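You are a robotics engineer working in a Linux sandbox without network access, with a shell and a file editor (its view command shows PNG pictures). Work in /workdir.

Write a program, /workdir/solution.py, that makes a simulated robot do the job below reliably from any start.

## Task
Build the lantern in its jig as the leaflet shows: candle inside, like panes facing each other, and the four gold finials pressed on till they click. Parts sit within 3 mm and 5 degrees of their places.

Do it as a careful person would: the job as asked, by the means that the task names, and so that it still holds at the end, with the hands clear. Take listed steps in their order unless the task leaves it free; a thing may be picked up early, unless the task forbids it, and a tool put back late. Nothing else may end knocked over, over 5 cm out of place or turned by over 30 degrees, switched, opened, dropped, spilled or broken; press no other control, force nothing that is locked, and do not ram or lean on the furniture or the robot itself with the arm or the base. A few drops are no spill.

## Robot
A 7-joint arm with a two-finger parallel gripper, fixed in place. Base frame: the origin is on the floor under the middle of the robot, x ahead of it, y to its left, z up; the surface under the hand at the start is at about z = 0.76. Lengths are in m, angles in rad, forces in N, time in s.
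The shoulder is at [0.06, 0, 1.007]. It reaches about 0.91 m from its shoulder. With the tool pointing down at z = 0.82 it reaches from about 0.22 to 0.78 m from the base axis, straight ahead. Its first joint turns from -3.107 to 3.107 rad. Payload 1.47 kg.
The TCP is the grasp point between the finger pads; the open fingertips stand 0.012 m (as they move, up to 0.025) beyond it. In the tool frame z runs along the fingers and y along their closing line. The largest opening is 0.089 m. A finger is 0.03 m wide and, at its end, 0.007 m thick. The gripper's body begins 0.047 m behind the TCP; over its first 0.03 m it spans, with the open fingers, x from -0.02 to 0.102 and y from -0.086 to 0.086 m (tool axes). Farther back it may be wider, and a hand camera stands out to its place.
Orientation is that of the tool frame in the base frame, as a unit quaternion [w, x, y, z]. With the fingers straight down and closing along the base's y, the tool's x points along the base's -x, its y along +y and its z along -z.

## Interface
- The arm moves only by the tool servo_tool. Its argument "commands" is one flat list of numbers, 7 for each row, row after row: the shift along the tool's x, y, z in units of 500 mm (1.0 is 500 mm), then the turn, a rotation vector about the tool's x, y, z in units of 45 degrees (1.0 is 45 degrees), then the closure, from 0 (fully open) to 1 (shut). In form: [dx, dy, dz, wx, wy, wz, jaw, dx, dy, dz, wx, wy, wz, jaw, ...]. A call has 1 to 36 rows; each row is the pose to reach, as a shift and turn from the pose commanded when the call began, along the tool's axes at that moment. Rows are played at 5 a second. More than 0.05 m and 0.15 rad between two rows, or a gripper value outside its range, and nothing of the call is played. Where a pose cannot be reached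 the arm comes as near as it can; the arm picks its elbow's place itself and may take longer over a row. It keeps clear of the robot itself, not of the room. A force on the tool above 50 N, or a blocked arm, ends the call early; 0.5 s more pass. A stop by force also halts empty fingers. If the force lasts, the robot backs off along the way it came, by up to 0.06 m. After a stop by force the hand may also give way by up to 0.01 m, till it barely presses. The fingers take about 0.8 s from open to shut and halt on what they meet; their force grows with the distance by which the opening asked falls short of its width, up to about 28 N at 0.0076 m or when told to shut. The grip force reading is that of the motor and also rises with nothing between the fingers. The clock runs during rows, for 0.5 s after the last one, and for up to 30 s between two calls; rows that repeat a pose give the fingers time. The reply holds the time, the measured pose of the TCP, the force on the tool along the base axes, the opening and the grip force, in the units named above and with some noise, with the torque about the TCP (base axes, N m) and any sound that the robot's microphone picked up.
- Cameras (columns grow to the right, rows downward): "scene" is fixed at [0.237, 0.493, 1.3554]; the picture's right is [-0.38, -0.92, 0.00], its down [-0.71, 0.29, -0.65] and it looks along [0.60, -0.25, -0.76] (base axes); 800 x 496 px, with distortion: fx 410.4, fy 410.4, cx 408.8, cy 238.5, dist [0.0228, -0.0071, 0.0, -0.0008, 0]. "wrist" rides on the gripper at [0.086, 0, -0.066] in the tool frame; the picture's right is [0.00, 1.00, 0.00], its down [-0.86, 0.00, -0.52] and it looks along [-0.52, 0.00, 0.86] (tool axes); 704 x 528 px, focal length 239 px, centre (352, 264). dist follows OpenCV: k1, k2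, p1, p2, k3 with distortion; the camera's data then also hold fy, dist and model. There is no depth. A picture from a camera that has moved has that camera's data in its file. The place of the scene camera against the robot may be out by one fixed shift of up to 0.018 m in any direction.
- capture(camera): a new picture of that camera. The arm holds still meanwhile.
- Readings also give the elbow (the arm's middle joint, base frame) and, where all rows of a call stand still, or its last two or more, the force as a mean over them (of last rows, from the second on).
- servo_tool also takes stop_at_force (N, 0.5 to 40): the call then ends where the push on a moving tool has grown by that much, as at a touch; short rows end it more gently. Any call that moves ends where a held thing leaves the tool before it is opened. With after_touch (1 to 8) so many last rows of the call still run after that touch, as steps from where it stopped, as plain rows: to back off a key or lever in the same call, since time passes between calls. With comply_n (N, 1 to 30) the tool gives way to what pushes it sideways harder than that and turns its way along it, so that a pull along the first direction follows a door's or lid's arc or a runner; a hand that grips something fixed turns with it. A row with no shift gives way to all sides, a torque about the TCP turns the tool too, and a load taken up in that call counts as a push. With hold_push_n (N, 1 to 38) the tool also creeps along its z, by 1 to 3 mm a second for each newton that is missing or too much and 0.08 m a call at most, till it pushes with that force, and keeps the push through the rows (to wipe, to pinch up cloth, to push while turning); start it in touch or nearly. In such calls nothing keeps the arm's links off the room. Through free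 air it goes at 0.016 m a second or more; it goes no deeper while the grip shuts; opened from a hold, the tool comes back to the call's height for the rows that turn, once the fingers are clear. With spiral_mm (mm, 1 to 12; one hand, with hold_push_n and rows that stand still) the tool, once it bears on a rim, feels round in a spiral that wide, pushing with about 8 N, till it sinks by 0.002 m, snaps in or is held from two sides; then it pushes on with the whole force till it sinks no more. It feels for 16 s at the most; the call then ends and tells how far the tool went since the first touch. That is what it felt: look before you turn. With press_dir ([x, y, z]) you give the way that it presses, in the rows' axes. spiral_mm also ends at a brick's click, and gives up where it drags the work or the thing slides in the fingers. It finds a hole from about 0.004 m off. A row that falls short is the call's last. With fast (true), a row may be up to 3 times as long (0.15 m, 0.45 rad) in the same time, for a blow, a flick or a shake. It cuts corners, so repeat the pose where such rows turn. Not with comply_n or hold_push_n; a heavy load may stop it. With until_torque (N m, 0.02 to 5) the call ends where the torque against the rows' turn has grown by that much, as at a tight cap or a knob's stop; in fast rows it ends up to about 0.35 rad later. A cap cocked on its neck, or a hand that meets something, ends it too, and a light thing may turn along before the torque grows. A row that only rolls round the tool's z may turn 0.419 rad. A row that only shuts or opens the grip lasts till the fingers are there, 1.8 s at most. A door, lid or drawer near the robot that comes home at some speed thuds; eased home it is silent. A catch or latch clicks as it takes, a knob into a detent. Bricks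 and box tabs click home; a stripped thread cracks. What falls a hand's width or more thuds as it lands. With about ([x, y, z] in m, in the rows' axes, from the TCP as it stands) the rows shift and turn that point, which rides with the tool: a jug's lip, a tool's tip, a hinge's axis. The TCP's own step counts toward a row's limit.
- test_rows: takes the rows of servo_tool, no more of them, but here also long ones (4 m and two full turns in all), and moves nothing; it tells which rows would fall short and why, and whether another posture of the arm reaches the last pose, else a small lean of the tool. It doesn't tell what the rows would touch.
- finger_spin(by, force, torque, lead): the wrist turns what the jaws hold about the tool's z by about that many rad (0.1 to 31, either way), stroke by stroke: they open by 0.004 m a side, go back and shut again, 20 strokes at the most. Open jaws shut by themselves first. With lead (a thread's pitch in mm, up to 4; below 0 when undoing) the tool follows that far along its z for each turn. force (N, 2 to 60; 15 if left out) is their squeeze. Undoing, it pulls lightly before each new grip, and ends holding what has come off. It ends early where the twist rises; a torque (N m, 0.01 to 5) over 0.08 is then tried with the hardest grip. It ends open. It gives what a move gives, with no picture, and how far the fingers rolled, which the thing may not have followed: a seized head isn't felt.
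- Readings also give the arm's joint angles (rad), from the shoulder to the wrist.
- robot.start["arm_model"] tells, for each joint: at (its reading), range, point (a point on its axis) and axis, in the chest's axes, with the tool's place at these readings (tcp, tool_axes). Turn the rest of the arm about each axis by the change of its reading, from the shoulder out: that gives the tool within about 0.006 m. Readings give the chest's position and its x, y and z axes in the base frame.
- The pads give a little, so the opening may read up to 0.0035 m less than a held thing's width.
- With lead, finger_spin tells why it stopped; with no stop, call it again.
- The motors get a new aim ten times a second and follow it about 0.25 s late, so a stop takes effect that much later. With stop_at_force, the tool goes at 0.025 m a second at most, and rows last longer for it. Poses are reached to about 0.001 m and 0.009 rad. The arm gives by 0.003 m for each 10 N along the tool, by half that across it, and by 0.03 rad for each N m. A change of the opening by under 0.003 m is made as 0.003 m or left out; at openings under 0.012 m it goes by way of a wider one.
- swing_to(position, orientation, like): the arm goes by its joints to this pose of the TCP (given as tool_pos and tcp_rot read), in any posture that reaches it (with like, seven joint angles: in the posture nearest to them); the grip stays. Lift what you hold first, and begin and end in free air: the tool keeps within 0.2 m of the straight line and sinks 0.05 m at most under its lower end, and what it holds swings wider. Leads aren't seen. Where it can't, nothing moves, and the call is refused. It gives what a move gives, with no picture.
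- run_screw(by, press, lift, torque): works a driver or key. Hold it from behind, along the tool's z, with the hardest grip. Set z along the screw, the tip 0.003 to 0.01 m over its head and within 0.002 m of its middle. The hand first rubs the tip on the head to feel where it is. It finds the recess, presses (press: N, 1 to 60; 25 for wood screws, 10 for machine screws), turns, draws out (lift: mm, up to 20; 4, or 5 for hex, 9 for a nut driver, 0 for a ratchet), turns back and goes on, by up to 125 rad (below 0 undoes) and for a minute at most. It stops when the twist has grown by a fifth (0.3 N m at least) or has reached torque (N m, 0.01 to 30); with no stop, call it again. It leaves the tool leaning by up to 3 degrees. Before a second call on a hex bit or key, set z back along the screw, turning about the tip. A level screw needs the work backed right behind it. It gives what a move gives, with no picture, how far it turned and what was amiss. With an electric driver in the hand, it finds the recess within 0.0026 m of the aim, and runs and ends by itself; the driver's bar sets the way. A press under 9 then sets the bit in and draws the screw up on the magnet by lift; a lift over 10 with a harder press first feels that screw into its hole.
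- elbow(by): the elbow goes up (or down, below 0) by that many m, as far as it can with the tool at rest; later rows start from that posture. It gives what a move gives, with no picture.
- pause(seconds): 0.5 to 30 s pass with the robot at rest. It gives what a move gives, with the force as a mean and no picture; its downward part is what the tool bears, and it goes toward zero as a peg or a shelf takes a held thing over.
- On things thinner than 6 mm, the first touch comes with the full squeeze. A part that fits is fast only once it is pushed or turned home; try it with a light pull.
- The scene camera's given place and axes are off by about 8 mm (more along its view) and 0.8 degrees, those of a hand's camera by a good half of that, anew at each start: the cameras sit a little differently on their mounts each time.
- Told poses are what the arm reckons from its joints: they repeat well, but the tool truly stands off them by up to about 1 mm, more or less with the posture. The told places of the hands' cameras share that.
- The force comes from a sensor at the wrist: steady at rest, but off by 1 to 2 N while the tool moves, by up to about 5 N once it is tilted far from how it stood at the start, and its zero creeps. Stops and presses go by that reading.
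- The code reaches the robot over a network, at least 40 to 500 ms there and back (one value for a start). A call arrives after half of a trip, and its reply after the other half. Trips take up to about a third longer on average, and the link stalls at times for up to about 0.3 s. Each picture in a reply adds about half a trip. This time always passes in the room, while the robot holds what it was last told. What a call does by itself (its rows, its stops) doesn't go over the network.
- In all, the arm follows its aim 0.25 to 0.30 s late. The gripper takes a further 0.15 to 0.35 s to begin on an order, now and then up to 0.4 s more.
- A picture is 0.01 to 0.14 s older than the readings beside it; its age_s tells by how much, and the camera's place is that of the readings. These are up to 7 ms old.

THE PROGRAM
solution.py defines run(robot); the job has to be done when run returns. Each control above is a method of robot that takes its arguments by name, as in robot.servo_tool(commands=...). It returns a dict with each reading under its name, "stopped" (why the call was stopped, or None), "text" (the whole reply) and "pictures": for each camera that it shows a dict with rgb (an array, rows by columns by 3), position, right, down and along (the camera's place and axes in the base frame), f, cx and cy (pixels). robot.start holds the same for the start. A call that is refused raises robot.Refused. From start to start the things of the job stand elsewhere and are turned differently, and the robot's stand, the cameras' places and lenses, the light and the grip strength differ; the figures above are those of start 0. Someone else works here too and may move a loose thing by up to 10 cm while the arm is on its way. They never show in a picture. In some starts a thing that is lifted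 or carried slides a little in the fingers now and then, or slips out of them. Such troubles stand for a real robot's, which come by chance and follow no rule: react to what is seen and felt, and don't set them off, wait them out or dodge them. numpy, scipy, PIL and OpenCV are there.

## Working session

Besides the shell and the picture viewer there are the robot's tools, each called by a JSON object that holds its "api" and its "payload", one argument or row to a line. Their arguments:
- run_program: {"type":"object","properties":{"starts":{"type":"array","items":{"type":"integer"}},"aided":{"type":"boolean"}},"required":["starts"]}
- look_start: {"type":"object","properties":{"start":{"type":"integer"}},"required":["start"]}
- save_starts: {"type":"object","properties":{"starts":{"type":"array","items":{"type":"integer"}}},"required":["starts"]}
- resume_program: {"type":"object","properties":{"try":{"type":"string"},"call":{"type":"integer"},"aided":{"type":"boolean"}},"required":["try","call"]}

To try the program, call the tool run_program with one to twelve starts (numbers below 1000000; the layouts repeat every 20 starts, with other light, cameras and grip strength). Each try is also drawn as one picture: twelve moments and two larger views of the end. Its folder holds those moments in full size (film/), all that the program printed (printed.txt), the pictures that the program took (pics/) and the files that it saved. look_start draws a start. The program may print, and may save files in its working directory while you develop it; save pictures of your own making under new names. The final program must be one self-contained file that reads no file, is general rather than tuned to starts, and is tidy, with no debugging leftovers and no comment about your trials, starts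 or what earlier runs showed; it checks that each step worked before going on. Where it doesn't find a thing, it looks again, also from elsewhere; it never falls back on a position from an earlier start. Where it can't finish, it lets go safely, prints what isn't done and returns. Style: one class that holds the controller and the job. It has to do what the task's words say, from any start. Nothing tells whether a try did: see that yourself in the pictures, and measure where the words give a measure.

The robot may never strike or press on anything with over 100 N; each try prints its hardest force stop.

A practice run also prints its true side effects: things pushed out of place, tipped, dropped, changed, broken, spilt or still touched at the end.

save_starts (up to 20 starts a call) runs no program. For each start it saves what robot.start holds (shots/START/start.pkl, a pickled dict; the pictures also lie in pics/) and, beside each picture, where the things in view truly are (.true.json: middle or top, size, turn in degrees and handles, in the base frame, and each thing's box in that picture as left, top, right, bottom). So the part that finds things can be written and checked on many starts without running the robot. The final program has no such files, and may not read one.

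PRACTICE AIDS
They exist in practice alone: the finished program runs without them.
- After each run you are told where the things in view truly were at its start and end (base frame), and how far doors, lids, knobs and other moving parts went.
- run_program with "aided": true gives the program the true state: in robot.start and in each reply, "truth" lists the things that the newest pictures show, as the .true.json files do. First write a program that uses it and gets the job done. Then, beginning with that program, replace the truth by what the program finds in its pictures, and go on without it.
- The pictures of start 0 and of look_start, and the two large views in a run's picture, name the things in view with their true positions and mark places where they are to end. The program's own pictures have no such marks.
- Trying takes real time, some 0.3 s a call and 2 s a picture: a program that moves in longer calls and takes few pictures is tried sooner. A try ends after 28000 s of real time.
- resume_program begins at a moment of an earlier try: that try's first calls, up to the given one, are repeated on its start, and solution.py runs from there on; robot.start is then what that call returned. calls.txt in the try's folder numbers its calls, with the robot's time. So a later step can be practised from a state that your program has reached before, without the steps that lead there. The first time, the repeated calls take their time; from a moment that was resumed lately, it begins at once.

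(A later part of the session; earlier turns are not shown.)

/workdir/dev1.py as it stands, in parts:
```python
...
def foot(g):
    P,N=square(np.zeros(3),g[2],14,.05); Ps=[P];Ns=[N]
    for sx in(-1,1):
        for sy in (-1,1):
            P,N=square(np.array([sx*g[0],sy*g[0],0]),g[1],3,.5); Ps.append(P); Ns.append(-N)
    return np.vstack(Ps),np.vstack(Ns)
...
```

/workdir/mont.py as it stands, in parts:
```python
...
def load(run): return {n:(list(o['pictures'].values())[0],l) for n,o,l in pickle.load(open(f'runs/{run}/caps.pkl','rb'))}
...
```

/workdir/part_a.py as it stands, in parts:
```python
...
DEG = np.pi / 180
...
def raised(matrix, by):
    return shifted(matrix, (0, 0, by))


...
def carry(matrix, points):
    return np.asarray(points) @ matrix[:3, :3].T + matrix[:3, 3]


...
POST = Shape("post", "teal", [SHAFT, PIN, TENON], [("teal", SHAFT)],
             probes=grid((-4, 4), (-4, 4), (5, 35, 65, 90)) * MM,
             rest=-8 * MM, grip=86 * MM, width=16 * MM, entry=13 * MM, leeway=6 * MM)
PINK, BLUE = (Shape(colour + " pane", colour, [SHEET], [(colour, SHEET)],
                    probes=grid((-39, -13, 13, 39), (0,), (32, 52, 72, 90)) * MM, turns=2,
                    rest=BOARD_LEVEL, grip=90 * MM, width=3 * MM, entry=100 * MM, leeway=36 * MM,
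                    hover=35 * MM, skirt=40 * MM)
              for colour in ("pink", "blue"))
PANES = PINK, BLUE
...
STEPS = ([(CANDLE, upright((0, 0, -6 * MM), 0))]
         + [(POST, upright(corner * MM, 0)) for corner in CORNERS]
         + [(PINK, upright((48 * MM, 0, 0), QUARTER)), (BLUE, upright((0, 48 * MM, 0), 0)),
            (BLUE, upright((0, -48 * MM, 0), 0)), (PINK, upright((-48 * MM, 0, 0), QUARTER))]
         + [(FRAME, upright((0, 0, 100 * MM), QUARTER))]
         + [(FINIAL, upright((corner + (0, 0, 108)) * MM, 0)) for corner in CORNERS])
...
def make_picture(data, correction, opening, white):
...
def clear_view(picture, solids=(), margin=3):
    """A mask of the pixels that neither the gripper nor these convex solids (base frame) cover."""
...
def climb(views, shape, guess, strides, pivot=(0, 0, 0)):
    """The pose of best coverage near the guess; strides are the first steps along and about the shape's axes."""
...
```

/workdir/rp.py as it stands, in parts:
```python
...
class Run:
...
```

```bash
cd /workdir && cat part_b.py
```

```text
# ---------------------------------------------------------------------------------------------- the job

PLAY = 20 * MM        # how much wider than a part the fingers open
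LOOK = 65 * MM        # how far above its grip a part is looked at
PAD = 12 * MM         # the middle of the finger pads, beyond the TCP
LEANS = np.array((0, 10, 20, 30)) * DEG
SLIDES = np.arange(-10, 40) * MM
JIGGLE = np.array((1, 2, 1, 0, -1, -2, -1, 0)) * MM
NUDGES = np.array([(0, 0), (0, 0), (1.5, 0), (-1.5, 0), (0, 1.5), (0, -1.5),
                   (3, 0), (-3, 0), (4.5, 0), (-4.5, 0)]) * MM
ELBOW_UP = [0.0, -0.2, 0.0, 1.9, 0.0, 1.4, 0.0]
FOOT_LOOKOUTS = ((0.46, 0.0), (0.46, 0.25), (0.46, -0.25), (0.34, 0.0), (0.58, 0.0))
SURVEY_VIEWS = ((-0.16, 0.36), (-0.08, 0.24), (-0.12, 0.12), (-0.12, -0.12), (-0.08, -0.24), (-0.16, -0.36))
CALIBRATION_VIEWS = (   # place from the foot, yaw and roll
    ((0, 0, 0.13), 0, 0), ((-0.04, 0.06, 0.15), 0, 0.35), ((-0.04, -0.06, 0.15), 0, -0.35),
    ((0.02, 0.02, 0.13), -QUARTER, 0), ((0.03, 0.04, 0.13), -2.4, 0),
    ((-0.02, -0.02, 0.13), QUARTER, 0), ((0.03, -0.04, 0.13), 2.4, 0))


class Mishap(Exception):
    """Something went wrong with one part, which may be tried again."""


class GiveUp(Exception):
    """The job cannot go on."""


@dataclass(eq=False)
class Part:
    shape: Shape
    pose: np.ndarray

    @property
    def solids(self):
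        return [carry(self.pose, solid) for solid in self.shape.solids]


@dataclass(eq=False)
class Load:
    """A part in the fingers."""
    shape: Shape
    gripped: np.ndarray     # its pose in the tool frame when it was taken
    source: np.ndarray      # where it was taken from
    seat: np.ndarray        # where it goes
    slide: float = 0.0      # how far it has slid down since

    @property
    def pose(self):
        return self.gripped @ pose((0, 0, -self.slide))


class LanternBuilder:
    """Drives the arm and builds the lantern."""

    def __init__(self, robot):
        self.robot = robot
        self.reading = robot.start
        self.tool = told_pose(robot.start)
        self.opening = FULL_OPENING
        self.correction = np.eye(4)
        self.white = None
        self.foot = upright((0.5, 0, 0.76 - TABLE_LEVEL), 0)
        self.loose = []
        self.built = []
        self.load = None
        self.clicks = 0
        self.steps_left = list(STEPS)

    # ------------------------------------------------------------------------------------------ moving

    def play(self, path, touch=None):
        """Runs the tool through these poses. Tells whether it met the force `touch` on the way."""
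        options = {"stop_at_force": touch} if touch else {}
        while path:
            count = 36 if abs(heading(path[-1]) - heading(self.tool)) < 3 else 20
            rows, path = path[:count], path[count:]
            steps = [inverse(self.tool) @ row for row in rows]
            commands = [np.r_[step[:3, 3] / 0.5, rotvec(step) / (45 * DEG), 1 - self.opening / FULL_OPENING]
                        for step in steps]
            self.reading = self.robot.servo_tool(commands=np.ravel(commands).tolist(), **options)
            self.clicks += any(sound in str(self.reading.get("heard")) for sound in ("snap", "click"))
            self.tool, stop = rows[-1], self.reading["stopped"]
            if stop and "as was asked" in stop:
                self.tool = at_height(self.tool, self.reading["tool_pos"][2])
                return True
            if stop or apart(self.tool, told_pose(self.reading)) > 0.025:
                self.tool = told_pose(self.reading)
                raise Mishap(stop or "the arm fell short")
        return False

    def move(self, goal, step=0.04, settle=0):
        self.play(straight_path(self.tool, goal, step) + [goal] * settle)

    def lower(self, by, touch, step=1 * MM):
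        """Goes straight down. Tells whether it touched something."""
        return self.play(straight_path(self.tool, raised(self.tool, -by), step), touch)

    def set_opening(self, opening):
        self.opening = min(opening, FULL_OPENING)
        self.play([self.tool] * 5)

    def safe_level(self, hanging=0.0):
        """The height of the TCP at which the fingers, and what hangs from them, pass over everything."""
        tops = [solid[:, 2].max() for part in self.loose + self.built for solid in part.solids]
        return max(tops + [self.foot[2, 3] + 0.118]) + max(hanging, 0.04) + 0.015

    def overhead(self, tool):
        """The pose over this one from which it is safe to go across; a load gets room to slide, within reach."""
        if not self.load:
            return at_height(tool, max(tool[2, 3], self.safe_level()))
        hanging = self.tool[2, 3] - min(solid[:, 2].min() for solid in self.carried().solids)
        poses = [at_height(tool, max(tool[2, 3], self.safe_level(hanging) + room)) for room in (0.03, 0.015, 0)]
        return next((above for above in poses if stretch(above) < FULL_STRETCH), poses[-1])

    def cross(self, goal):
        """Goes up and across, to the safe pose over the goal."""
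        for above in (self.overhead(self.tool), self.overhead(goal)):
            if apart(above, self.tool) > 3 * MM or np.linalg.norm(rotvec(inverse(above) @ self.tool)) > DEG:
                self.move(above)

    def travel(self, goal):
        """Goes up, across and down to the goal."""
        self.cross(goal)
        self.move(goal, settle=2)

    # ------------------------------------------------------------------------------------------ looking

    def look(self):
        data = self.robot.capture(camera="wrist")["pictures"]["wrist"]
        picture = make_picture(data, self.correction, self.reading["grip_width"], self.white)
        self.tool = picture.tool
        return picture

    def find_foot(self):
        """Finds the foot and calibrates the hand camera on it."""
        lookouts = [hand((x, y, 1.13), 0, 15 * DEG) for x, y in FOOT_LOOKOUTS]
        self.reading = self.robot.swing_to(position=lookouts[0][:3, 3].tolist(),
                                           orientation=quaternion(lookouts[0]), like=ELBOW_UP)
        self.tool = told_pose(self.reading)
        for lookout in lookouts:
            self.move(at_height(self.tool, lookout[2, 3]))
            self.move(lookout, settle=2)
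            score, plate = find_plate(self.look(), self.foot[2, 3], 0)
            if score > 0.7 and self.calibrate(plate):
                return
        raise GiveUp("the lantern's foot is not to be found")

    def calibrate(self, plate):
        """Measures the foot and the hand camera's place together. Tells whether the plate is the foot."""
        poses = [hand(plate[:3, 3] + offset, yaw) @ pose(turn=(roll, 0, 0)) for offset, yaw, roll in CALIBRATION_VIEWS]
        self.cross(poses[0])
        pictures = []
        for goal in poses:
            self.move(goal, settle=2)
            pictures.append(self.look())
        correction, foot, share = fit_camera(pictures, plate)
        if share < 0.7:
            return False
        self.correction, self.foot, self.white = correction, foot, measure_white(pictures, foot)
        return True

    def view(self, picture, hiding):
        """The picture with a mask of what neither the gripper nor these parts cover."""
        return picture, clear_view(picture, [solid for part in hiding for solid in part.solids])

    def survey(self, shift):
        """Looks along the board and lists the waiting parts that are needed and not yet known."""
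        views = []
        for forward, sideways in SURVEY_VIEWS:
            self.travel(hand(carry(self.foot, (forward + shift, sideways, 0.24)), heading(self.foot), 20 * DEG))
            views.append(self.view(self.look(), self.built))
        for shape, needed in Counter(shape for shape, _ in self.steps_left).items():
            known = [part.pose for part in self.loose if part.shape is shape]
            if len(known) < needed:
                found = [Part(shape, placed) for placed in find_parts(views, shape, self.foot)
                         if all(apart(placed, other) > 0.03 for other in known)]
                self.loose += found[:needed - len(known)]

    def nearest(self, shape):
        """The loose part of this shape that is nearest to the robot; searches for one if none is known."""
        for shift in (None, 0, 0.05, 0.1):
            if shift is not None:
                self.survey(shift)
            parts = [part for part in self.loose if part.shape is shape]
            if parts:
                return min(parts, key=lambda part: np.linalg.norm(part.pose[:2, 3]))
        raise GiveUp(f"no {shape.name} is to be found")

    # ------------------------------------------------------------------------------------------ planning

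    def awkwardness(self, tool, shape, others):
        """A cost for a tool pose: the wrist's twist, the arm's stretch and the nearness of other parts."""
        yaw = heading(tool)
        if abs(yaw) > 2.5 or abs(yaw - np.arctan2(tool[1, 3], tool[0, 3])) > 2.7:
            return np.inf
        reach = max(stretch(tool), stretch(at_height(tool, self.safe_level(shape.hang))))
        gap = clearance(carry(tool, hand_points(shape.width + PLAY)), others)
        return 0.1 * abs(yaw) + 200 * max(reach - FULL_STRETCH, 0) + 3 * np.exp(-gap / 0.005)

    def plan(self, part, seat):
        """Chooses the grip, as the tool's pose on the part, and how to count the part's and its seat's turn."""
        shape = part.shape
        others = [other for other in self.loose + self.built if other is not part]
        turns = [upright((0, 0, 0), 2 * np.pi * k / shape.turns) for k in range(shape.turns)]
        plans = []
        for lean in LEANS:
            grip = hand((0, 0, shape.grip - PAD), 0, lean) @ pose((0, 0, -PAD))
            costs, ends = 2 * lean, []
            for placed in (part.pose, seat):
                options = [self.awkwardness(placed @ turn @ grip, shape, others) for turn in turns]
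                costs += min(options)
                ends.append(placed @ turns[np.argmin(options)])
            plans.append((costs, grip, *ends))
        return min(plans, key=lambda plan: plan[0])[1:]

    # ------------------------------------------------------------------------------------------ picking

    def pick(self, part, seat):
        """Takes a part in a grip that suits its seat and lifts it out of its holder."""
        shape = part.shape
        grip, part.pose, seat = self.plan(part, seat)
        self.opening = shape.width + PLAY
        part.pose = self.measure(part, grip)
        self.move(raised(part.pose @ grip, LOOK), settle=1)
        if self.lower(LOOK, touch=6, step=4 * MM):
            raise Mishap(f"the fingers met something on their way round the {shape.name}")
        self.set_opening(0)
        self.check_grip(shape)
        self.loose.remove(part)
        off_centre = (inverse(self.look().tool) @ part.pose - inverse(grip))[:3, 3]
        self.load = Load(shape, shifted(inverse(grip), off_centre * (1, 0, 1)), part.pose, seat)
        self.move(raised(self.tool, 0.03), step=7 * MM)
        self.check_grip(shape)

    def measure(self, part, grip):
        """The pose of a loose part from close by."""
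        shape, placed = part.shape, part.pose
        if shape in PANES:      # seen face-on
            outward = np.sign(placed[:2, 1] @ placed[:2, 3])
            grip = hand((0, -outward * 15 * MM, shape.grip), outward * QUARTER, 10 * DEG)
        for _ in range(3):
            self.travel(raised(placed @ grip, LOOK))
            fit = fit_standing([self.view(self.look(), [])], shape, placed)
            if fit.share < 0.42:
                break
            if apart(fit.pose, placed) < 5 * MM:
                return fit.pose
            placed = fit.pose
        raise Mishap(f"the {shape.name} is not where it was")

    def grips(self, shape):
        """Whether the fingers stand as far apart as this shape is wide."""
        return max(shape.width - 3.6 * MM, 1 * MM) < self.reading["grip_width"] < shape.width + 3 * MM

    def check_grip(self, shape):
        if not self.grips(shape):
            raise Mishap(f"the {shape.name} is not in the fingers")

    def carried(self):
        return Part(self.load.shape, self.tool @ self.load.pose)

    def watch_load(self):
        """Takes a picture and follows the load in it: down the fingers, and across them. Returns the picture."""
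        load, shape = self.load, self.load.shape
        self.check_grip(shape)
        picture = self.look()
        if shape not in PANES:  # a pane is seen edge-on, so its slide is left to touch
            poses = [self.tool @ load.gripped @ pose((0, 0, -slide)) for slide in SLIDES]
            load.slide = SLIDES[coverage([(picture, clear_view(picture, margin=0))], shape, poses).argmax()]
        placed = self.tool @ load.pose
        spread = (0, 0.5 * MM, 0, 0.5 * DEG, 0, 1 * DEG if shape.turns == 2 else 0)
        fit = fit_shape([(picture, clear_view(picture))], shape, placed, spread,
                        placed @ pose((0, 0, shape.grip - PAD + load.slide)), (3, 2))
        if fit.share > 0.25:
            load.gripped = inverse(self.tool) @ fit.pose @ pose((0, 0, load.slide))
        return picture

    # ------------------------------------------------------------------------------------------ placing

    def sight(self, picture):
        """The load's seat as this picture shows it, by the foot or, once that is on, the top frame."""
        frame = next((part for part in self.built if part.shape is FRAME), None)
        if frame:
            mark = frame
            hiding = frame.solids[1:] + [part.solids[0] for part in self.built if part.shape is FINIAL]
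        else:
            mark = Part(FOOT, self.foot)
            hiding = [solid for part in self.loose + self.built for solid in part.solids]
        views = [(picture, clear_view(picture, hiding + self.carried().solids))]
        fit = fit_shape(views, mark.shape, mark.pose, standing_spread(FOOT, 1 * MM), reaches=(4, 2))
        return fit.pose @ inverse(mark.pose) @ self.load.seat if fit.share > 0.5 else self.load.seat

    def line_up(self, nudge, height):
        """Brings the load to this height right over its seat. Returns the seat as last seen."""
        for _ in range(4):
            site = self.sight(self.watch_load())
            wanted = site @ pose((*nudge, height))
            error = inverse(wanted) @ self.carried().pose
            self.move(wanted @ inverse(self.load.pose), step=0.01, settle=1)
            if np.linalg.norm(error[:2, 3]) < 1 * MM and np.linalg.norm(rotvec(error)) < 1 * DEG:
                break
        return site

    def height_over(self, site):
        return self.carried().pose[2, 3] - site[2, 3]

    def descend(self, site, height, step):
        """Lowers the load to this height over the site. Tells whether it touched something on the way."""
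        left = self.height_over(site) - height
        return left > 1 * MM and self.lower(left, touch=5, step=step)

    def feed_pane(self, site):
        """Jiggles a pane into its grooves and feeds it down to where it can slide home by itself."""
        if not self.descend(site, self.load.shape.entry - 12 * MM, 1 * MM):
            self.play([self.tool @ pose((0, aside, 0)) for aside in JIGGLE])
            self.descend(site, 25 * MM, 3 * MM)

    def insert(self):
        """Lowers the load into its seat by touch, trying again a little aside where it is held up."""
        shape, seat = self.load.shape, self.load.seat
        hover = shape.entry + shape.hover
        self.cross(raised(seat, hover) @ inverse(self.load.pose))
        self.move(self.tool, settle=1)
        self.watch_load()
        self.descend(seat, hover, 4 * MM)
        for nudge in NUDGES:
            self.move(raised(self.tool, hover - self.height_over(seat)), step=0.01, settle=1)
            site = self.line_up(nudge, hover)
            if shape in PANES:
                self.feed_pane(site)
            else:
                self.descend(site, -10 * MM, 1 * MM)
            if self.height_over(site) > shape.leeway:
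                self.watch_load()
            if self.height_over(site) <= shape.leeway:
                return Part(shape, site)
        raise GiveUp(f"the {shape.name} does not go into its place")

    def release(self):
        self.load = None
        self.set_opening(self.reading["grip_width"] + 0.75 * PLAY)
        self.move(raised(self.tool, LOOK), settle=2)

    def shows(self, picture, part):
        """Whether the picture shows the part at its place."""
        shape = part.shape
        posts = [other for other in self.built if other.shape is POST and shape in PANES]
        fit = fit_shape([self.view(picture, posts)], shape, part.pose, standing_spread(shape, 2 * MM), reaches=(5, 2))
        error = inverse(part.pose) @ fit.pose
        return fit.share > 0.3 and np.linalg.norm(error[:3, 3]) < 3.5 * MM and abs(heading(error)) < 4 * DEG

    def overlook(self):
        """A picture from right above the middle of the lantern."""
        self.travel(hand(carry(self.foot, (-0.06, 0, 0.175)), heading(self.foot), 20 * DEG))
        return self.look()

    def stand_posts(self, pane):
        """Sets upright the posts that a pane has wedged aside. Returns a picture that shows them so."""
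        posts = [part for part in self.built if part.shape is POST]
        panes = [part for part in self.built if part.shape in PANES] + [pane]
        for _ in range(4):
            view = self.view(self.overlook(), panes)
            leans = [climb([view], POST, post.pose, (0, 0, 0, 2 * DEG, 2 * DEG, 0))[:2, 2] for post in posts]
            leaning = [(post, lean) for post, lean in zip(posts, leans) if np.linalg.norm(lean) > 2.2 * DEG]
            if not leaning:
                return view[0]
            for post, lean in leaning:
                self.centre_pin(post, lean)
        raise GiveUp("a post does not stand upright")

    def centre_pin(self, post, lean):
        """Brings a post upright by closing the fingers, along its lean, round the place where its pin belongs."""
        yaw = np.arctan2(lean[1], lean[0]) % np.pi - QUARTER
        self.opening = 0.04
        self.travel(hand(carry(post.pose, (0, 0, 0.124 + finger_reach(0))), yaw))
        if not self.lower(0.02, touch=5, step=2 * MM):
            self.set_opening(0.012)
            self.set_opening(0.04)

    def confirm(self, part):
        """Looks for the part at its place, if need be from two more sides."""
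        if self.shows(self.stand_posts(part) if part.shape in PANES else self.look(), part):
            return True
        for sideways in (0.07, -0.07):
            self.travel(hand(part.pose[:3, 3] + (-0.03, sideways, part.shape.grip + LOOK), 0))
            if self.shows(self.look(), part):
                return True
        return False

    def press_home(self, finial, clicks):
        """Presses a finial down with the shut fingertips till there have been more than so many clicks."""
        tip = finial.solids[0][:, 2].max() + finger_reach(0)
        above = at_height(hand(finial.pose[:3, 3], heading(self.tool)), tip + 8 * MM)
        self.set_opening(0)
        self.move(at_height(above, self.tool[2, 3]))
        self.move(above)
        if not self.lower(14 * MM, touch=3):
            raise Mishap("the finial is not on its pin")
        free = self.reading["wrist_force"][2]
        for depth in (6 * MM,) + (2 * MM,) * 9:
            if self.clicks > clicks or self.reading["wrist_force"][2] - free > 32:
                break
            self.move(raised(self.tool, -depth), step=1 * MM)
        self.move(above, step=5 * MM)
        if self.clicks == clicks:
            raise GiveUp("a finial does not click")

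    # ------------------------------------------------------------------------------------------ the steps

    def mount(self, shape, place):
        """Fetches a part of this shape and puts it in its place on the foot."""
        for _ in range(5):
            try:
                if not self.load:
                    self.pick(self.nearest(shape), self.foot @ place)
                clicks = self.clicks
                part = self.insert()
                self.release()
                if not self.confirm(part):
                    raise Mishap(f"the {shape.name} does not show in its place")
                if shape is FINIAL:
                    self.press_home(part, clicks)
                self.built.append(part)
                return
            except Mishap as mishap:
                print(f"Trying again: {mishap}.")
                self.recover(shape)
        raise GiveUp(f"the {shape.name} went wrong again and again")

    def recover(self, shape):
        """Takes the hand up after a mishap. Without a load, the parts have to be looked for anew."""
        if not (self.load and self.grips(shape)):
            self.load = None
            self.loose = [part for part in self.loose if part.shape is not shape]
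            if self.opening == 0:
                self.set_opening(max(self.reading["grip_width"], shape.width) + 0.75 * PLAY)
        self.move(self.overhead(self.tool))

    def let_go(self):
        """Puts back what the fingers still hold and takes the hand up."""
        if self.load:
            self.cross(self.load.source @ inverse(self.load.pose))
            self.descend(self.load.source, -0.03, 2 * MM)
            self.release()
        self.move(raised(self.overhead(self.tool), 0.03))

    def build(self):
        troubles = GiveUp, Mishap, self.robot.Refused
        try:
            self.find_foot()
            while self.steps_left:
                self.mount(*self.steps_left[0])
                self.steps_left.pop(0)
            print("The lantern is built.")
        except troubles as trouble:
            print(f"Stopped: {trouble}. Not done: {', '.join(shape.name for shape, _ in self.steps_left)}.")
        try:
            self.let_go()
        except troubles as trouble:
            print(f"The hand could not be taken clear: {trouble}.")


def run(robot):
    LanternBuilder(robot).build()
```

```bash
cd /workdir && cat part_dev.py part_main.py mkres.py; cat lg.py; cat rp.py
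```

```text
# ================================================================= DEV ONLY
import pickle as _pk, time as _time, traceback as _tb
_LOG = open('log.txt', 'w')
def _log(*a):
    print(*a, file=_LOG); _LOG.flush()
np.set_printoptions(precision=1, suppress=True, linewidth=200)
class _Rec:
    def __init__(s, robot):
        s.r = robot; s.start = robot.start; s.Refused = robot.Refused; s.calls = []; s.truth = robot.start.get('truth'); s.t = 0; s.pic = 0
    def __getattr__(s, name):
        def call(**kw):
            o = getattr(s.r, name)(**kw)
            if name == 'capture':
                s.truth = o.get('truth'); s.pic = len(s.calls) + 1
            light = dict(o); light['pictures'] = {c: {k: v for k, v in d.items() if k != 'rgb'} for c, d in (o.get('pictures') or {}).items()}
            s.calls.append((name, kw, light)); s.t = o.get('t', s.t)
            if o.get('heard') or (o.get('stopped') and 'as was asked' not in o['stopped']):
                _log('   !!!', len(s.calls), o.get('heard'), o.get('stopped'), o.get('tool_pos'), o.get('wrist_force'))
            return o
        return call
_OFF = {'candle': .032, 'post': .0525, 'pink pane': .048, 'blue pane': .048, 'top frame': .022, 'finial': .0105}
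def _err(b, shape, P):
    T = [t for t in (b.robot.truth or []) if all(w in t['name'] for w in shape.name.split())]
    if not T: return ''
    c = carry(P, (0, 0, _OFF[shape.name])); t = min(T, key=lambda t: np.linalg.norm(t['centre'] - c))
    return f"ERR {(c - t['centre']) * 1e3} true yaw {t['yaw']} tilt {t['tilt']}"
def _ps(P): return f"{P[:3, 3] * 1e3} {rotvec(P) / DEG}"
_fit = fit_shape
def fit_shape(views, shape, guess, spread, *a, **k):
    r = _fit(views, shape, guess, spread, *a, **k)
    if len(views) == 1 and k.get('reaches', a[1] if len(a) > 1 else None): _log(f'      fit {shape.name} d {_ps(inverse(guess) @ r.pose)} n {r.matched} s {r.share:.2f}')
    return r
_fc = fit_camera
def fit_camera(p, f):
    r = _fc(p, f); _log('   cam', _ps(r[0]), 'foot', _ps(r[1]), 'from', _ps(f), r[2]); return r
def _wrap(name, after):
    f = getattr(LanternBuilder, name)
    def g(b, *a, **k):
        r = f(b, *a, **k)
        try: _log(f'[{len(b.robot.calls)} t{b.robot.t:.0f} p{b.robot.pic}] {name}', after(b, r, *a))
        except Exception: _log(_tb.format_exc())
        return r
    setattr(LanternBuilder, name, g)
_wrap('survey', lambda b, r, *a: ''.join(f'\n     {p.shape.name} {_ps(inverse(b.foot) @ p.pose)} {_err(b, p.shape, p.pose)}' for p in b.loose))
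_wrap('plan', lambda b, r, part, seat: f'==== {part.shape.name} lean {np.arcsin(r[0][0, 2]) / DEG:.0f} pick {heading(r[1]) / DEG:.0f} place {heading(r[2]) / DEG:.0f}')
_wrap('measure', lambda b, r, part, grip: f"{_err(b, part.shape, r)} joints {b.reading['joint angles']}")
_wrap('pick', lambda b, r, *a: f"w {b.reading['grip_width']}")
_wrap('watch_load', lambda b, r: f"slide {b.load.slide * 1e3:.0f} {_ps(b.load.pose @ pose(turn=(np.pi, 0, 0)))} {_err(b, b.load.shape, b.carried().pose)}")
_wrap('descend', lambda b, r, site, h, st: f"h {b.height_over(site) * 1e3:.1f} F {b.reading['wrist_force']} T {b.reading['torque']}" + (' STUCK' if r and b.height_over(site) > .0035 else ''))
_wrap('centre_pin', lambda b, r, p, l: f'LEAN {l / DEG}')
_cl = climb
def climb(views, shape, guess, strides, *a):
    r = _cl(views, shape, guess, strides, *a)
    if shape is POST and not strides[0]: _log(f'      lean {r[:2, 2] / DEG}')
    return r
_wrap('stand_posts', lambda b, r, *a: 'true tilts ' + str([t['tilt'] for t in (b.robot.truth or []) if 'post' in t['name']]))
_wrap('recover', lambda b, r, *a: '')
_wrap('shows', lambda b, r, p, part: f"{r} {_err(b, part.shape, part.pose)}")
_wrap('press_home', lambda b, r, *a: '')
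_wrap('let_go', lambda b, r, *a: '')
def run(robot):
    rec = _Rec(robot); t = _time.time()
    try: _main(LanternBuilder(rec))
    finally:
        _pk.dump(rec.calls, open('calls.pkl', 'wb')); print('calls', len(rec.calls), 't', rec.t, 'real', round(_time.time() - t))
def _main(b): b.build()
"""mkres.py run nbuilt [extra code]: dev main that restores the state of a recorded run"""
from rp import *
r=Run(sys.argv[1]); n=int(sys.argv[2]); code=sys.argv[3] if len(sys.argv)>3 else ''
w=measure_white([r.pic(i) for i in r.caps[1:8]],r.foot)
open('part_res.py','w').write(f'''
def _main(b):
    b.correction=np.array({r.c.tolist()}); b.foot=np.array({r.foot.tolist()}); b.white=np.array({w.tolist()})
    b.opening=b.reading['grip_width']; b.find_foot=lambda: None
    b.built=[Part(s,b.foot@p) for s,p in STEPS[:{n}]]; b.steps_left=list(STEPS[{n}:])
    {code}
    b.build()
''')
import sys,re,glob,numpy as np
for d in sorted(glob.glob(f'runs/{sys.argv[1]}_start*')):
    L=open(d+'/log.txt').read().split('\n'); cur=''; out=[]; me={}; we={}
    for l in L:
        if '====' in l: cur=l.split('====')[1].strip()
        k=cur.split(' lean')[0].split()[-1] if cur else ''
        if 'STUCK' in l: out.append(f'   {cur}: '+l[:110])
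        m=re.search(r'slide (\d+)',l)
        if m and int(m[1])>0: out.append(f'   {cur}: '+l[:130])
        if '!!!' in l and 'snap' not in l: out.append(f'   {cur}: '+l[:200])
        if 'shows False' in l or 'recover' in l or 'Traceback' in l: out.append(f'   {cur}: '+l[:100])
        m=re.search(r'ERR \[(.*?)\]',l)
        if m and ' measure' in l: me.setdefault(k,[]).append(np.array(m[1].split(),float))
        if m and ' watch_load' in l: we.setdefault(k,[]).append(np.array(m[1].split(),float))
    print(d,'measure',{k:float(np.abs(np.array(v)[:,:2]).max()) for k,v in me.items()},'held',{k:float(np.abs(np.array(v)[:,:2]).max()) for k,v in we.items()})
    print('\n'.join(out[:int(sys.argv[2]) if len(sys.argv)>2 else 12]))
"""offline helpers on a recorded run"""
import pickle,cv2,numpy as np,re,sys,time
from part_a import *
from mont import mont,crop
np.set_printoptions(linewidth=200,suppress=True,precision=2)
class Run:
    def __init__(s,name):
        s.name=name; s.calls=pickle.load(open(f'runs/{name}/calls.pkl','rb'))
        s.caps=[i+1 for i,c in enumerate(s.calls) if c[0]=='capture']
        import glob; s.files=dict(zip(s.caps,sorted(glob.glob(f'runs/{name}/pics/*_wrist.png'),key=lambda f:int(f.split('/')[-1].split('_')[0]))[1:]))
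        s.c=np.eye(4); s.white=None
        ps=[s.pic(i) for i in s.caps[1:8]]
        sc,P=find_plate(s.pic(s.caps[0]),.822,0)
        s.c,s.foot,s.share=fit_camera(ps,P)
        pts=carry(s.foot,grid((-.035,.035),np.linspace(-.035,.035,9),(0,)))
        s.white=np.median(np.vstack([read(p.rgb,project(p,pts)) for p in ps]),0)
    def rgb(s,i): return np.ascontiguousarray(cv2.imread(s.files[i])[:,:,::-1])
    def reading(s,i): return [c[2] for c in s.calls[:i] if 'grip_width' in c[2]][-1]
    def pic(s,i):
        d=dict(s.calls[i-1][2]['pictures']['wrist']); d['rgb']=s.rgb(i)
        return make_picture(d,s.c,s.reading(i)['grip_width'],s.white)
    def truth(s,i):
        K={'battery candle':(CANDLE,.032),'grooved post':(POST,.0525),'pink lantern pane':(PINK,.048),'blue lantern pane':(BLUE,.048),'lantern top frame':(FRAME,.022),'gilt finial':(FINIAL,.0105),'lantern foot':(FOOT,-.011)}
        return [(K[t['name']][0],upright(np.array(t['centre'])-[0,0,K[t['name']][1]+.001],t['yaw']*DEG)) for t in s.calls[i-1][2].get('truth',[]) if t['name'] in K]
    def near(s,i,shape):
        p=s.pic(i); return min([P for k,P in s.truth(i) if k is shape],key=lambda P:apart(P,p.tool))
def draw(p,shape,placed,mask=None,k=4,half=(60,90),gamma=.6,reach=2):
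    c=project(p,carry(placed,np.vstack(shape.solids))).mean(0)
    x0,y0=int(np.clip(c[0]-half[0],0,704-2*half[0])),int(np.clip(c[1]-half[1],0,528-2*half[1]))
    if mask is None: mask=clear_view(p)
    rgb=(255*(p.rgb/255)**gamma); rgb[...,2]+=40*(1-mask)
    im=crop(rgb.clip(0,255).astype(np.uint8),(x0,y0,x0+2*half[0],y0+2*half[1]),k).copy()
    f=lambda q:tuple(int(v) for v in np.round((q-(x0,y0)+.5)*k-.5))
    for col,s in shape.outlines:
        pts,n=outline(p,placed,s)
        for q in project(p,carry(placed,pts)): cv2.circle(im,f(q),1,(255,0,0),-1)
    if shape.rim is not None:
        for q in project(p,carry(placed,shape.rim[:,:3])): cv2.circle(im,f(q),1,(255,0,0),-1)
    pairs,_=match_edges(p,mask,shape,placed,reach)
    for q in pairs[:,3:5]: cv2.circle(im,f(q),1,(0,255,0),-1)
    return im
def chroma(p,px):
    v=read(((cv2.GaussianBlur(p.rgb,(0,0),.6)+2)/p.white).astype(np.float32),px)
    return np.log(v[:,0]/v[:,1]),np.log(v[:,2]/v[:,1]),v.mean(1)
```

View /workdir/start0/pics/000_scene.png

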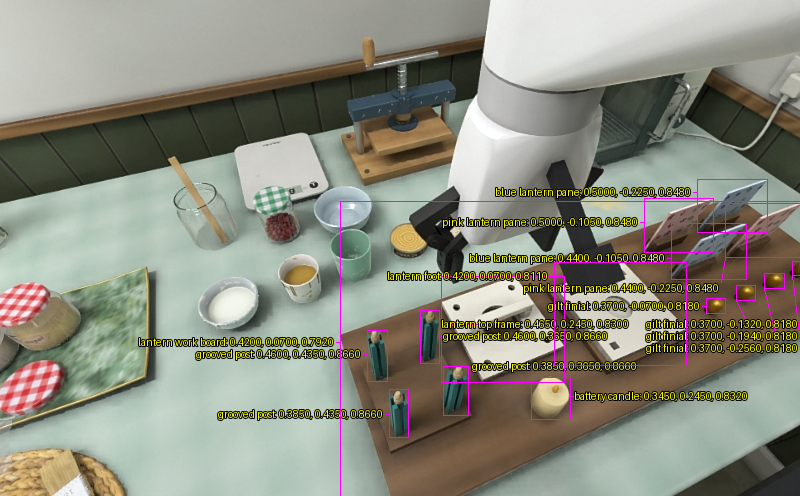

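```bash
cd /workdir && ls runs | tail -40; ls runs/013_start42; ls runs/013_start42/film; cat part_res.py | cut -c1-300
```

```text
008_start2
008_start3
009_start1
009_start10
010_start1
010_start10
011_start10
011_start21
011_start22
011_start23
011_start24
011_start25
011_start26
011_start33
012_start22
012_start27
012_start28
012_start29
012_start31
012_start32
012_start34
012_start35
012_start36
012_start37
012_start38
012_start39
013_start40
013_start41
013_start42
013_start43
013_start44
013_start45
013_start46
013_start47
013_start48
013_start49
013_start50
013_start51
014_start42
015_start42
calls.pkl
calls.txt
film
film.png
log.txt
pics
printed.txt
solution.py
00_0s.png
01_28s.png
02_53s.png
03_98s.png
04_124s.png
05_165s.png
06_218s.png
07_280s.png
08_352s.png
09_460s.png
10_579s.png
11_682s.png

def _main(b):
    b.correction=np.array([[0.9999144434653677, 0.009361957036499061, 0.009135617646918757, 0.005050767851467262], [-0.009345515459835016, 0.9999546354495717, -0.0018407562858896971, -0.0027789289149473227], [-0.009152436294994484, 0.0017552217412063532, 0.9999565751103922, -0.011164635692651295], [
    b.opening=b.reading['grip_width']; b.find_foot=lambda: None
    b.built=[Part(s,b.foot@p) for s,p in STEPS[:7]]; b.steps_left=list(STEPS[7:])
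    b.opening=0; b.tool=b.look().tool; top=b.tool.copy()
    for jig in (0,2,3):
        for off in (-3,-2,-1,0,1,2,3):
            s=top@pose((0,off*MM,0)); b.move(s,step=.01,settle=1)
            t1=b.lower(47*MM,5,2*MM)
            if jig and not t1: b.play([b.tool@pose((0,a*jig/2,0)) for a in JIGGLE])
            t2=t1 or b.lower(63*MM,5,3*MM)
            keep=b.tool.copy(); b.look(); b.tool=keep
            _log(jig,off,t1,t2,round((b.tool[2,3]-top[2,3])*1e3+135),b.reading['wrist_force'],[(t['name'][:4],tuple(int(round(v)) for v in (np.array(t['centre'])-[.47,-.08,.87])*1e3),t['tilt']) for t in b.robot.truth if ('post' in t['name'] or 'blue' in t['name']) and abs(t['centre'][1]+.128)<.02])
            b.move(s,step=.01,settle=1)
    return
    b.build()
```

```bash
cd /workdir && cat runs/015_start42/log.txt | cut -c1-250; ls runs/015_start42/pics | head -60; grep -n "pane" -A12 runs/013_start42/log.txt | sed -n 1,110p | cut -c1-200
```

```text
0 -3 True True 100 [-0.7, 0.9, 0.4] [('groo', (48, -48, 4), 0), ('groo', (-48, -47, 4), 0), ('blue', (2, -44, 100), 1)]
0 -2 True True 100 [-0.9, 0.6, 0.9] [('groo', (49, -48, 5), 1), ('groo', (-48, -47, 4), 0), ('blue', (2, -45, 100), 1)]
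0 -1 True True 100 [-0.8, 0.6, 0.3] [('groo', (49, -48, 5), 1), ('groo', (-48, -47, 4), 0), ('blue', (1, -46, 100), 1)]
0 0 False False 25 [-1.3, 1.0, -0.1] [('groo', (53, -48, 5), 5), ('groo', (-48, -47, 5), 0), ('blue', (0, -47, 25), 1)]
0 1 False False 25 [-1.1, 0.8, 0.0] [('groo', (49, -48, 5), 0), ('groo', (-48, -48, 5), 0), ('blue', (0, -48, 25), 1)]
0 2 False False 25 [-1.1, 0.7, 0.2] [('groo', (49, -48, 5), 1), ('groo', (-48, -49, 5), 1), ('blue', (1, -49, 25), 1)]
0 3 False False 25 [-1.0, 0.9, 0.3] [('groo', (49, -49, 5), 1), ('groo', (-48, -49, 5), 1), ('blue', (1, -49, 25), 1)]
2 -3 True True 100 [-1.3, 0.9, 1.1] [('groo', (49, -48, 5), 0), ('groo', (-48, -48, 4), 0), ('blue', (1, -44, 100), 1)]
2 -2 True True 100 [-1.3, 0.8, 1.3] [('groo', (49, -48, 5), 0), ('groo', (-48, -48, 4), 0), ('blue', (1, -45, 100), 1)]
2 -1 True True 100 [-1.1, 1.0, 1.0] [('groo', (49, -48, 5), 0), ('groo', (-48, -48, 4), 0), ('blue', (1, -46, 100), 1)]
2 0 True True 99 [-1.2, 0.4, 0.2] [('groo', (49, -48, 5), 0), ('groo', (-48, -48, 4), 0), ('blue', (1, -47, 100), 1)]
2 1 False False 25 [-1.4, 0.2, 0.2] [('groo', (48, -48, 5), 0), ('groo', (-48, -48, 5), 0), ('blue', (0, -48, 26), 1)]
2 2 False False 25 [-1.0, 0.6, 0.2] [('groo', (49, -48, 5), 1), ('groo', (-48, -48, 5), 1), ('blue', (1, -49, 26), 1)]
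2 3 False False 25 [-0.9, 1.1, 0.1] [('groo', (49, -49, 5), 1), ('groo', (-48, -49, 5), 2), ('blue', (0, -50, 25), 1)]
3 -3 True True 100 [-0.9, 0.8, 0.4] [('groo', (48, -48, 4), 0), ('groo', (-48, -48, 4), 0), ('blue', (2, -44, 100), 1)]
3 -2 True True 100 [-1.2, 0.7, 1.0] [('groo', (48, -48, 4), 0), ('groo', (-48, -48, 4), 0), ('blue', (1, -45, 100), 1)]
3 -1 True True 100 [-1.4, 0.5, 0.8] [('groo', (49, -48, 5), 1), ('groo', (-48, -48, 4), 0), ('blue', (2, -46, 100), 1)]
3 0 True True 100 [-1.2, 0.6, 0.0] [('groo', (49, -48, 5), 0), ('groo', (-48, -48, 4), 0), ('blue', (1, -47, 100), 1)]
3 1 False False 25 [-0.8, 0.7, 0.2] [('groo', (49, -48, 5), 0), ('groo', (-48, -47, 4), 0), ('blue', (1, -47, 25), 1)]
3 2 False False 25 [-0.7, 0.3, 0.2] [('groo', (48, -48, 5), 1), ('groo', (-48, -48, 5), 0), ('blue', (0, -49, 25), 1)]
3 3 False False 25 [-1.0, 0.4, 0.5] [('groo', (49, -49, 5), 1), ('groo', (-48, -49, 5), 1), ('blue', (1, -49, 25), 1)]
255_wrist.json
255_wrist.png
258_wrist.json
258_wrist.png
263_wrist.json
263_wrist.png
267_wrist.json
267_wrist.png
273_wrist.json
273_wrist.png
278_wrist.json
278_wrist.png
284_wrist.json
284_wrist.png
289_wrist.json
289_wrist.png
294_wrist.json
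294_wrist.png
298_wrist.json
298_wrist.png
302_wrist.json
302_wrist.png
306_wrist.json
306_wrist.png
313_wrist.json
313_wrist.png
320_wrist.json
320_wrist.png
326_wrist.json
326_wrist.png
330_wrist.json
330_wrist.png
335_wrist.json
335_wrist.png
339_wrist.json
339_wrist.png
343_wrist.json
343_wrist.png
350_wrist.json
350_wrist.png
356_wrist.json
356_wrist.png
363_wrist.json
363_wrist.png
8:     pink pane [  20.4 -294.8  -22. ] [ 0.   0.  90.3] ERR [ 0.5  0.5 -0.5] true yaw -90.0 tilt 0
9:     pink pane [  80.1 -175.   -22. ] [ 0.   0.  89.7] ERR [ 0.3  0.3 -0.5] true yaw -90.0 tilt 0
10:     blue pane [  80.1 -294.8  -22. ] [ 0.   0.  89.8] ERR [ 0.3  0.5 -0.5] true yaw -90.0 tilt 0
11:     blue pane [  20.4 -174.8  -22. ] [ 0.  0. 90.] ERR [ 0.6  0.6 -0.5] true yaw -90.0 tilt 0
12-     top frame [ 45.3 175.3 -14. ] [ 0.  0. 90.] ERR [ 0.5  0.6 -0.5] true yaw -90.0 tilt 0
13-     finial [ -49.8 -202.   -14. ] [0. 0. 0.] ERR [ 0.4  0.3 -0. ] true yaw -90.0 tilt 0
14-     finial [ -49.9 -263.9  -14. ] [0. 0. 0.] ERR [ 0.2  0.4 -0. ] true yaw -90.0 tilt 0
15-     finial [ -49.7 -140.3  -14. ] [0. 0. 0.] ERR [ 0.4 -0.  -0. ] true yaw -90.0 tilt 0
16-     finial [ -49.8 -325.8  -14. ] [0. 0. 0.] ERR [ 0.3  0.5 -0. ] true yaw -90.0 tilt 0
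17-[33 t55 p33] plan ==== candle lean 0 pick -0 place -0
18-[36 t65 p36] measure ERR [ 1.  -0.  -0.5] true yaw -90.0 tilt 0 joints [0.049, -0.339, 0.223, 2.571, 0.101, 0.908, 0.195]
19-[41 t76 p40] pick w 0.0381
20-      fit candle d [-0.  -0.3  0. ] [ 0.3  0.  -0. ] n 46 s 0.62
21-[45 t80 p45] watch_load slide 0 [-0.3  0.3 36. ] [ 0.3 -0.   0. ] ERR [ 0.4  0.3 -0.1] true yaw -90.0 tilt 0
22-[47 t90 p45] descend h 18.0 F [-0.2, 0.3, -0.5] T [-0.05, -0.02, 0.0]
23-      fit candle d [0.  0.4 0. ] [ 0.3 -0.  -0. ] n 45 s 0.62
--
83:[146 t296 p146] plan ==== pink pane lean 0 pick -90 place 90
84-[150 t303 p150] measure ERR [-0.  -0.  -0.5] true yaw -90.0 tilt 0 joints [-0.101, 0.154, -0.442, 1.951, 0.195, 0.916, -0.641]
85-[155 t316 p154] pick w 0.0028
86:      fit pink pane d [0.  0.2 0. ] [ 0.1 -0.  -0.1] n 8 s 1.00
87-[160 t327 p160] watch_load slide 0 [ 0.1 -0.2 89.3] [0.1 0.  0.1] ERR [-0.5  1.  -0.6] true yaw 90.0 tilt 0
88-[161 t330 p160] descend h 135.0 F [-0.5, 0.7, 0.1] T [-0.11, -0.05, 0.0]
89:      fit pink pane d [-0.  -0.4  0. ] [-0.3 -0.  -0. ] n 8 s 1.00
90-[163 t331 p163] watch_load slide 0 [ 0.1  0.2 89.3] [-0.1 -0.   0.1] ERR [ 0.4  1.  -0.5] true yaw 90.0 tilt 0
91-      fit foot d [0.2 1.1 0. ] [ 0.   0.  -0.4] n 50 s 1.00
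92:      fit pink pane d [-0.  0.  0.] [0. 0. 0.] n 8 s 1.00
93-[165 t333 p165] watch_load slide 0 [ 0.1  0.2 89.3] [-0.1 -0.   0.1] ERR [ 0.1  1.  -0.5] true yaw 90.0 tilt 1
94-      fit foot d [0.2 0.8 0. ] [ 0.   0.  -0.2] n 49 s 1.00
95-[170 t356 p165] descend h 0.1 F [-0.7, 0.9, 0.7] T [-0.1, -0.03, 0.0]
96:      fit pink pane d [0.  0.1 0. ] [ 0.   0.  -0.6] n 3 s 1.00
97-[173 t360 p173] shows True ERR [-0.6  0.9 -0.5] true yaw 90.0 tilt 0
98:[173 t360 p173] plan ==== blue pane lean 0 pick -90 place -0
99-[177 t367 p177] measure ERR [ 0.  -0.1 -0.5] true yaw -90.0 tilt 0 joints [-0.157, -0.03, -0.422, 2.15, 0.103, 0.88, -0.641]
100-[182 t380 p181] pick w 0.0028
101:      fit blue pane d [-0.  -0.2  0. ] [-0.1 -0.  -0.1] n 7 s 0.88
102-[186 t386 p186] watch_load slide 0 [ 0.7  0.2 89.9] [-0.1  0.   0.1] ERR [ 0.4  0.2 -0.7] true yaw 0.0 tilt 1
103-[187 t389 p186] descend h 135.0 F [-0.4, 0.7, 0.0] T [-0.12, -0.04, 0.0]
104:      fit blue pane d [ 0.  -0.2  0. ] [-0.2 -0.   0. ] n 8 s 1.00
105-[189 t390 p189] watch_load slide 0 [ 0.6  0.4 89.9] [-0.3 -0.   0.1] ERR [ 0.5  0.1 -0.7] true yaw 0.0 tilt 1
106-      fit foot d [-0.1  0.3  0. ] [ 0.   0.  -0.1] n 42 s 1.00
107-[194 t412 p189] descend h 0.4 F [-0.8, 0.7, 0.7] T [-0.12, -0.09, 0.0]
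108:      fit blue pane d [-0.   0.4  0. ] [0.  0.  0.2] n 3 s 1.00
109-[197 t416 p197] shows True ERR [ 1.2 -0.4 -0.5] true yaw 0.0 tilt 0
110:[197 t416 p197] plan ==== blue pane lean 0 pick 90 place -0
111-[201 t423 p201] measure ERR [ 0.1 -0.  -0.5] true yaw -90.0 tilt 0 joints [-0.311, 0.408, -0.476, 1.627, 0.347, 1.044, -0.902]
112-[206 t436 p205] pick w 0.0028
113:      fit blue pane d [0.  0.1 0. ] [ 0.1 -0.  -0. ] n 8 s 1.00
114-[210 t442 p210] watch_load slide 0 [-0.2 -0.1 89.7] [0.1 0.  0. ] ERR [ 0.1  0.8 -1.4] true yaw -180.0 tilt 0
115-[211 t445 p210] descend h 135.0 F [-0.4, 0.7, -0.1] T [-0.12, -0.04, 0.0]
116:      fit blue pane d [ 0.  -0.3  0. ] [-0.2  0.   0. ] n 8 s 1.00
117-[213 t446 p213] watch_load slide 0 [-0.2  0.2 89.7] [-0.1 -0.   0. ] ERR [-0.5  0.6 -0.7] true yaw -180.0 tilt 0
118-      fit foot d [0.1 0.4 0. ] [0.  0.  0.1] n 42 s 1.00
119:      fit blue pane d [ 0. -0.  0.] [-0.  0.  0.] n 8 s 1.00
120-[215 t448 p215] watch_load slide 0 [-0.2  0.2 89.7] [-0.2 -0.   0. ] ERR [-0.3  0.8 -0.9] true yaw 180.0 tilt 0
121-      fit foot d [0.1 0.5 0. ] [ 0.  0. -0.] n 42 s 1.00
122-[220 t470 p215] descend h 0.9 F [-2.2, 0.1, 0.5] T [-0.09, 0.15, 0.02]
123:      fit blue pane d [-0.   0.2  0. ] [0.  0.  0.2] n 3 s 1.00
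124-[223 t474 p223] shows True ERR [ 1.3 -0.2 -1.5] true yaw -180.0 tilt 1
125:[223 t474 p223] plan ==== pink pane lean 0 pick -90 place 90
126-[227 t482 p227] measure ERR [ 0.1  0.1 -0.5] true yaw -90.0 tilt 0 joints [-0.403, 0.236, -0.407, 1.838, 0.262, 0.977, -0.93]
127-[232 t495 p231] pick w 0.0028
128:      fit pink pane d [-0.   0.1  0. ] [0.  0.  0.1] n 6 s 0.75
129-[237 t504 p237] watch_load slide 0 [-0.4 -0.1 89.4] [ 0.  -0.  -0.1] ERR [-0.3  0.9 -0.5] true yaw 90.0 tilt 0
130-[238 t507 p237] descend h 135.0 F [-0.9, 0.9, -0.2] T [-0.13, -0.12, 0.01]
131:      fit pink pane d [-0.  -0.2  0. ] [-0.1 -0.  -0. ] n 6 s 0.75
132-[240 t508 p240] watch_load slide 0 [-0.4  0.1 89.4] [-0.1  0.  -0. ] ERR [-0.   0.1 -0.9] true yaw 90.0 tilt 0
133-      fit foot d [0.5 1.  0. ] [0.  0.  0.5] n 24 s 1.00
134-[244 t527 p240] descend h 24.6 F [2.1, 0.9, -0.5] T [-0.22, -0.33, 0.28] STUCK
135:      fit pink pane d [ 0.1 -1.7  0. ] [0.  0.  0.6] n 2 s 0.67
136-[247 t530 p247] shows True ERR [-4.3  1.9 -0.5] true yaw 96.0 tilt 0
137-[247 t530 p247] plan ==== top frame lean 0 pick 90 place 90
138-[250 t536 p250] measure ERR [ 0.2  0.3 -0.5] true yaw -90.0 tilt 0 joints [0.34, 0.049, -0.136, 2.149, 0.012, 0.946, -1.374]
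139-[255 t547 p254] pick w 0.0137
140-      fit top frame d [ 0.  -0.3  0. ] [ 0.   0.  -0.1] n 70 s 0.89
141-[259 t551 p259] watch_load slide 0 [ 0.1  0.3 38.1] [ 0.  -0.   0.1] ERR [ 0.  -0.1 -0.9] true yaw -90.0 tilt 0
142-[260 t554 p259] descend h 30.0 F [-1.3, 0.5, -0.5] T [-0.08, -0.18, 0.0]
143-      fit top frame d [0. 0. 0.] [-0.2 -0.   0.1] n 64 s 0.81
144-[262 t556 p262] watch_load slide 0 [ 0.1  0.2 38.1] [-0.2 -0.  -0. ] ERR [ 0.4  0.  -0.4] true yaw -90.0 tilt 0
145-      fit foot d [-0.3  1.   0. ] [ 0.   0.  -0.7] n 18 s 1.00
146-[264 t561 p262] descend h 18.9 F [-1.2, 0.9, 0.7] T [-0.13, -0.19, 0.0] STUCK
147-      fit top frame d [-0.   0.1  0. ] [0.1 0.  0. ] n 64 s 0.81
```

```bash
cd /workdir && cat mont.py; cat > t20.py <<'E'
from rp import *
import glob
r=Run('013_start42')
calls=pickle.load(open('runs/015_start42/calls.pkl','rb'))
caps=[i for i,c in enumerate(calls) if c[0]=='capture']
files=sorted(glob.glob('runs/015_start42/pics/*_wrist.png'),key=lambda f:int(f.split('/')[-1].split('_')[0]))
print(len(caps),len(files))
files=files[-len(caps):]
ims=[]
for k,(i,f) in enumerate(zip(caps,files)):
    d=dict(calls[i][2]['pictures']['wrist']); d['rgb']=np.ascontiguousarray(cv2.imread(f)[:,:,::-1])
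    p=make_picture(d,r.c,.0028,r.white)
    if p.tool[2,3]>r.foot[2,3]+.13: continue
    built=[(s,r.foot@P) for s,P in STEPS[:7]]
    held=(BLUE,raised(r.foot@STEPS[7][1],.025))
    mask=clear_view(p,[carry(P,x) for s,P in built+[held] if s in PANES for x in s.solids])
    leans=[climb([(p,mask)],POST,P,(0,0,0,2*DEG,2*DEG,0))[:2,2]/DEG for s,P in built if s is POST]
    print(k,np.array(leans).ravel(),[t['tilt'] for t in calls[i][2]['truth'] if 'post' in t['name']])
    if k in (4,5): ims.append(d['rgb'])
cv2.imwrite('v/a.png',np.hstack(ims)[:,:,::-1])
E
python t20.py
```

```text
import pickle,cv2,sys,numpy as np
def load(run): return {n:(list(o['pictures'].values())[0],l) for n,o,l in pickle.load(open(f'runs/{run}/caps.pkl','rb'))}
def mont(ims,cols,out):
    h=max(i.shape[0] for i in ims); w=max(i.shape[1] for i in ims)
    ims=[np.pad(i,((0,h-i.shape[0]),(0,w-i.shape[1]),(0,0))) for i in ims]
    ims+=[ims[0]*0]*(-len(ims)%cols)
    cv2.imwrite(out,np.vstack([np.hstack(ims[r:r+cols]) for r in range(0,len(ims),cols)])[:,:,::-1])
def crop(im,box,k): 
    x0,y0,x1,y1=box; return cv2.resize(im[y0:y1,x0:x1],None,fx=k,fy=k,interpolation=cv2.INTER_CUBIC)
def loadt(run): return {n:(list(o['pictures'].values())[0],l,o.get('truth')) for n,o,l in pickle.load(open(f'runs/{run}/caps.pkl','rb'))}
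22 22
4 [ 3.5   0.5   4.99  0.5   0.    0.    2.   -0.  ] [5, 3, 0, 0]
5 [ 0.   0.   0.5  0.5 -0.5  0.5  0.   4. ] [0, 0, 0, 0]
6 [ 0.  0.  1. -0.  0.  0. -4.  0.] [1, 0, 1, 0]
7 [ 0.   0.   1.  -0.  -0.5  0.5 -2.   0. ] [1, 0, 1, 0]
12 [ 0.    0.    1.    0.5   0.    0.   -2.    3.99] [0, 0, 0, 0]
13 [ 0.   0.   1.  -0.  -0.5  0.5 -0.  -2. ] [1, 0, 1, 0]
14 [ 0.   0.   1.  -0.5  0.   0.   0.   0. ] [1, 0, 2, 0]
19 [ 0.   0.   1.   0.5 -0.5  0.5  0.   0.5] [0, 0, 0, 0]
20 [ 0.  0.  1. -0.  0.  0.  0.  2.] [1, 0, 0, 0]
21 [-0.5  0.   1.  -0.5 -1.   0.5  0.   2.5] [1, 0, 1, 0]
```

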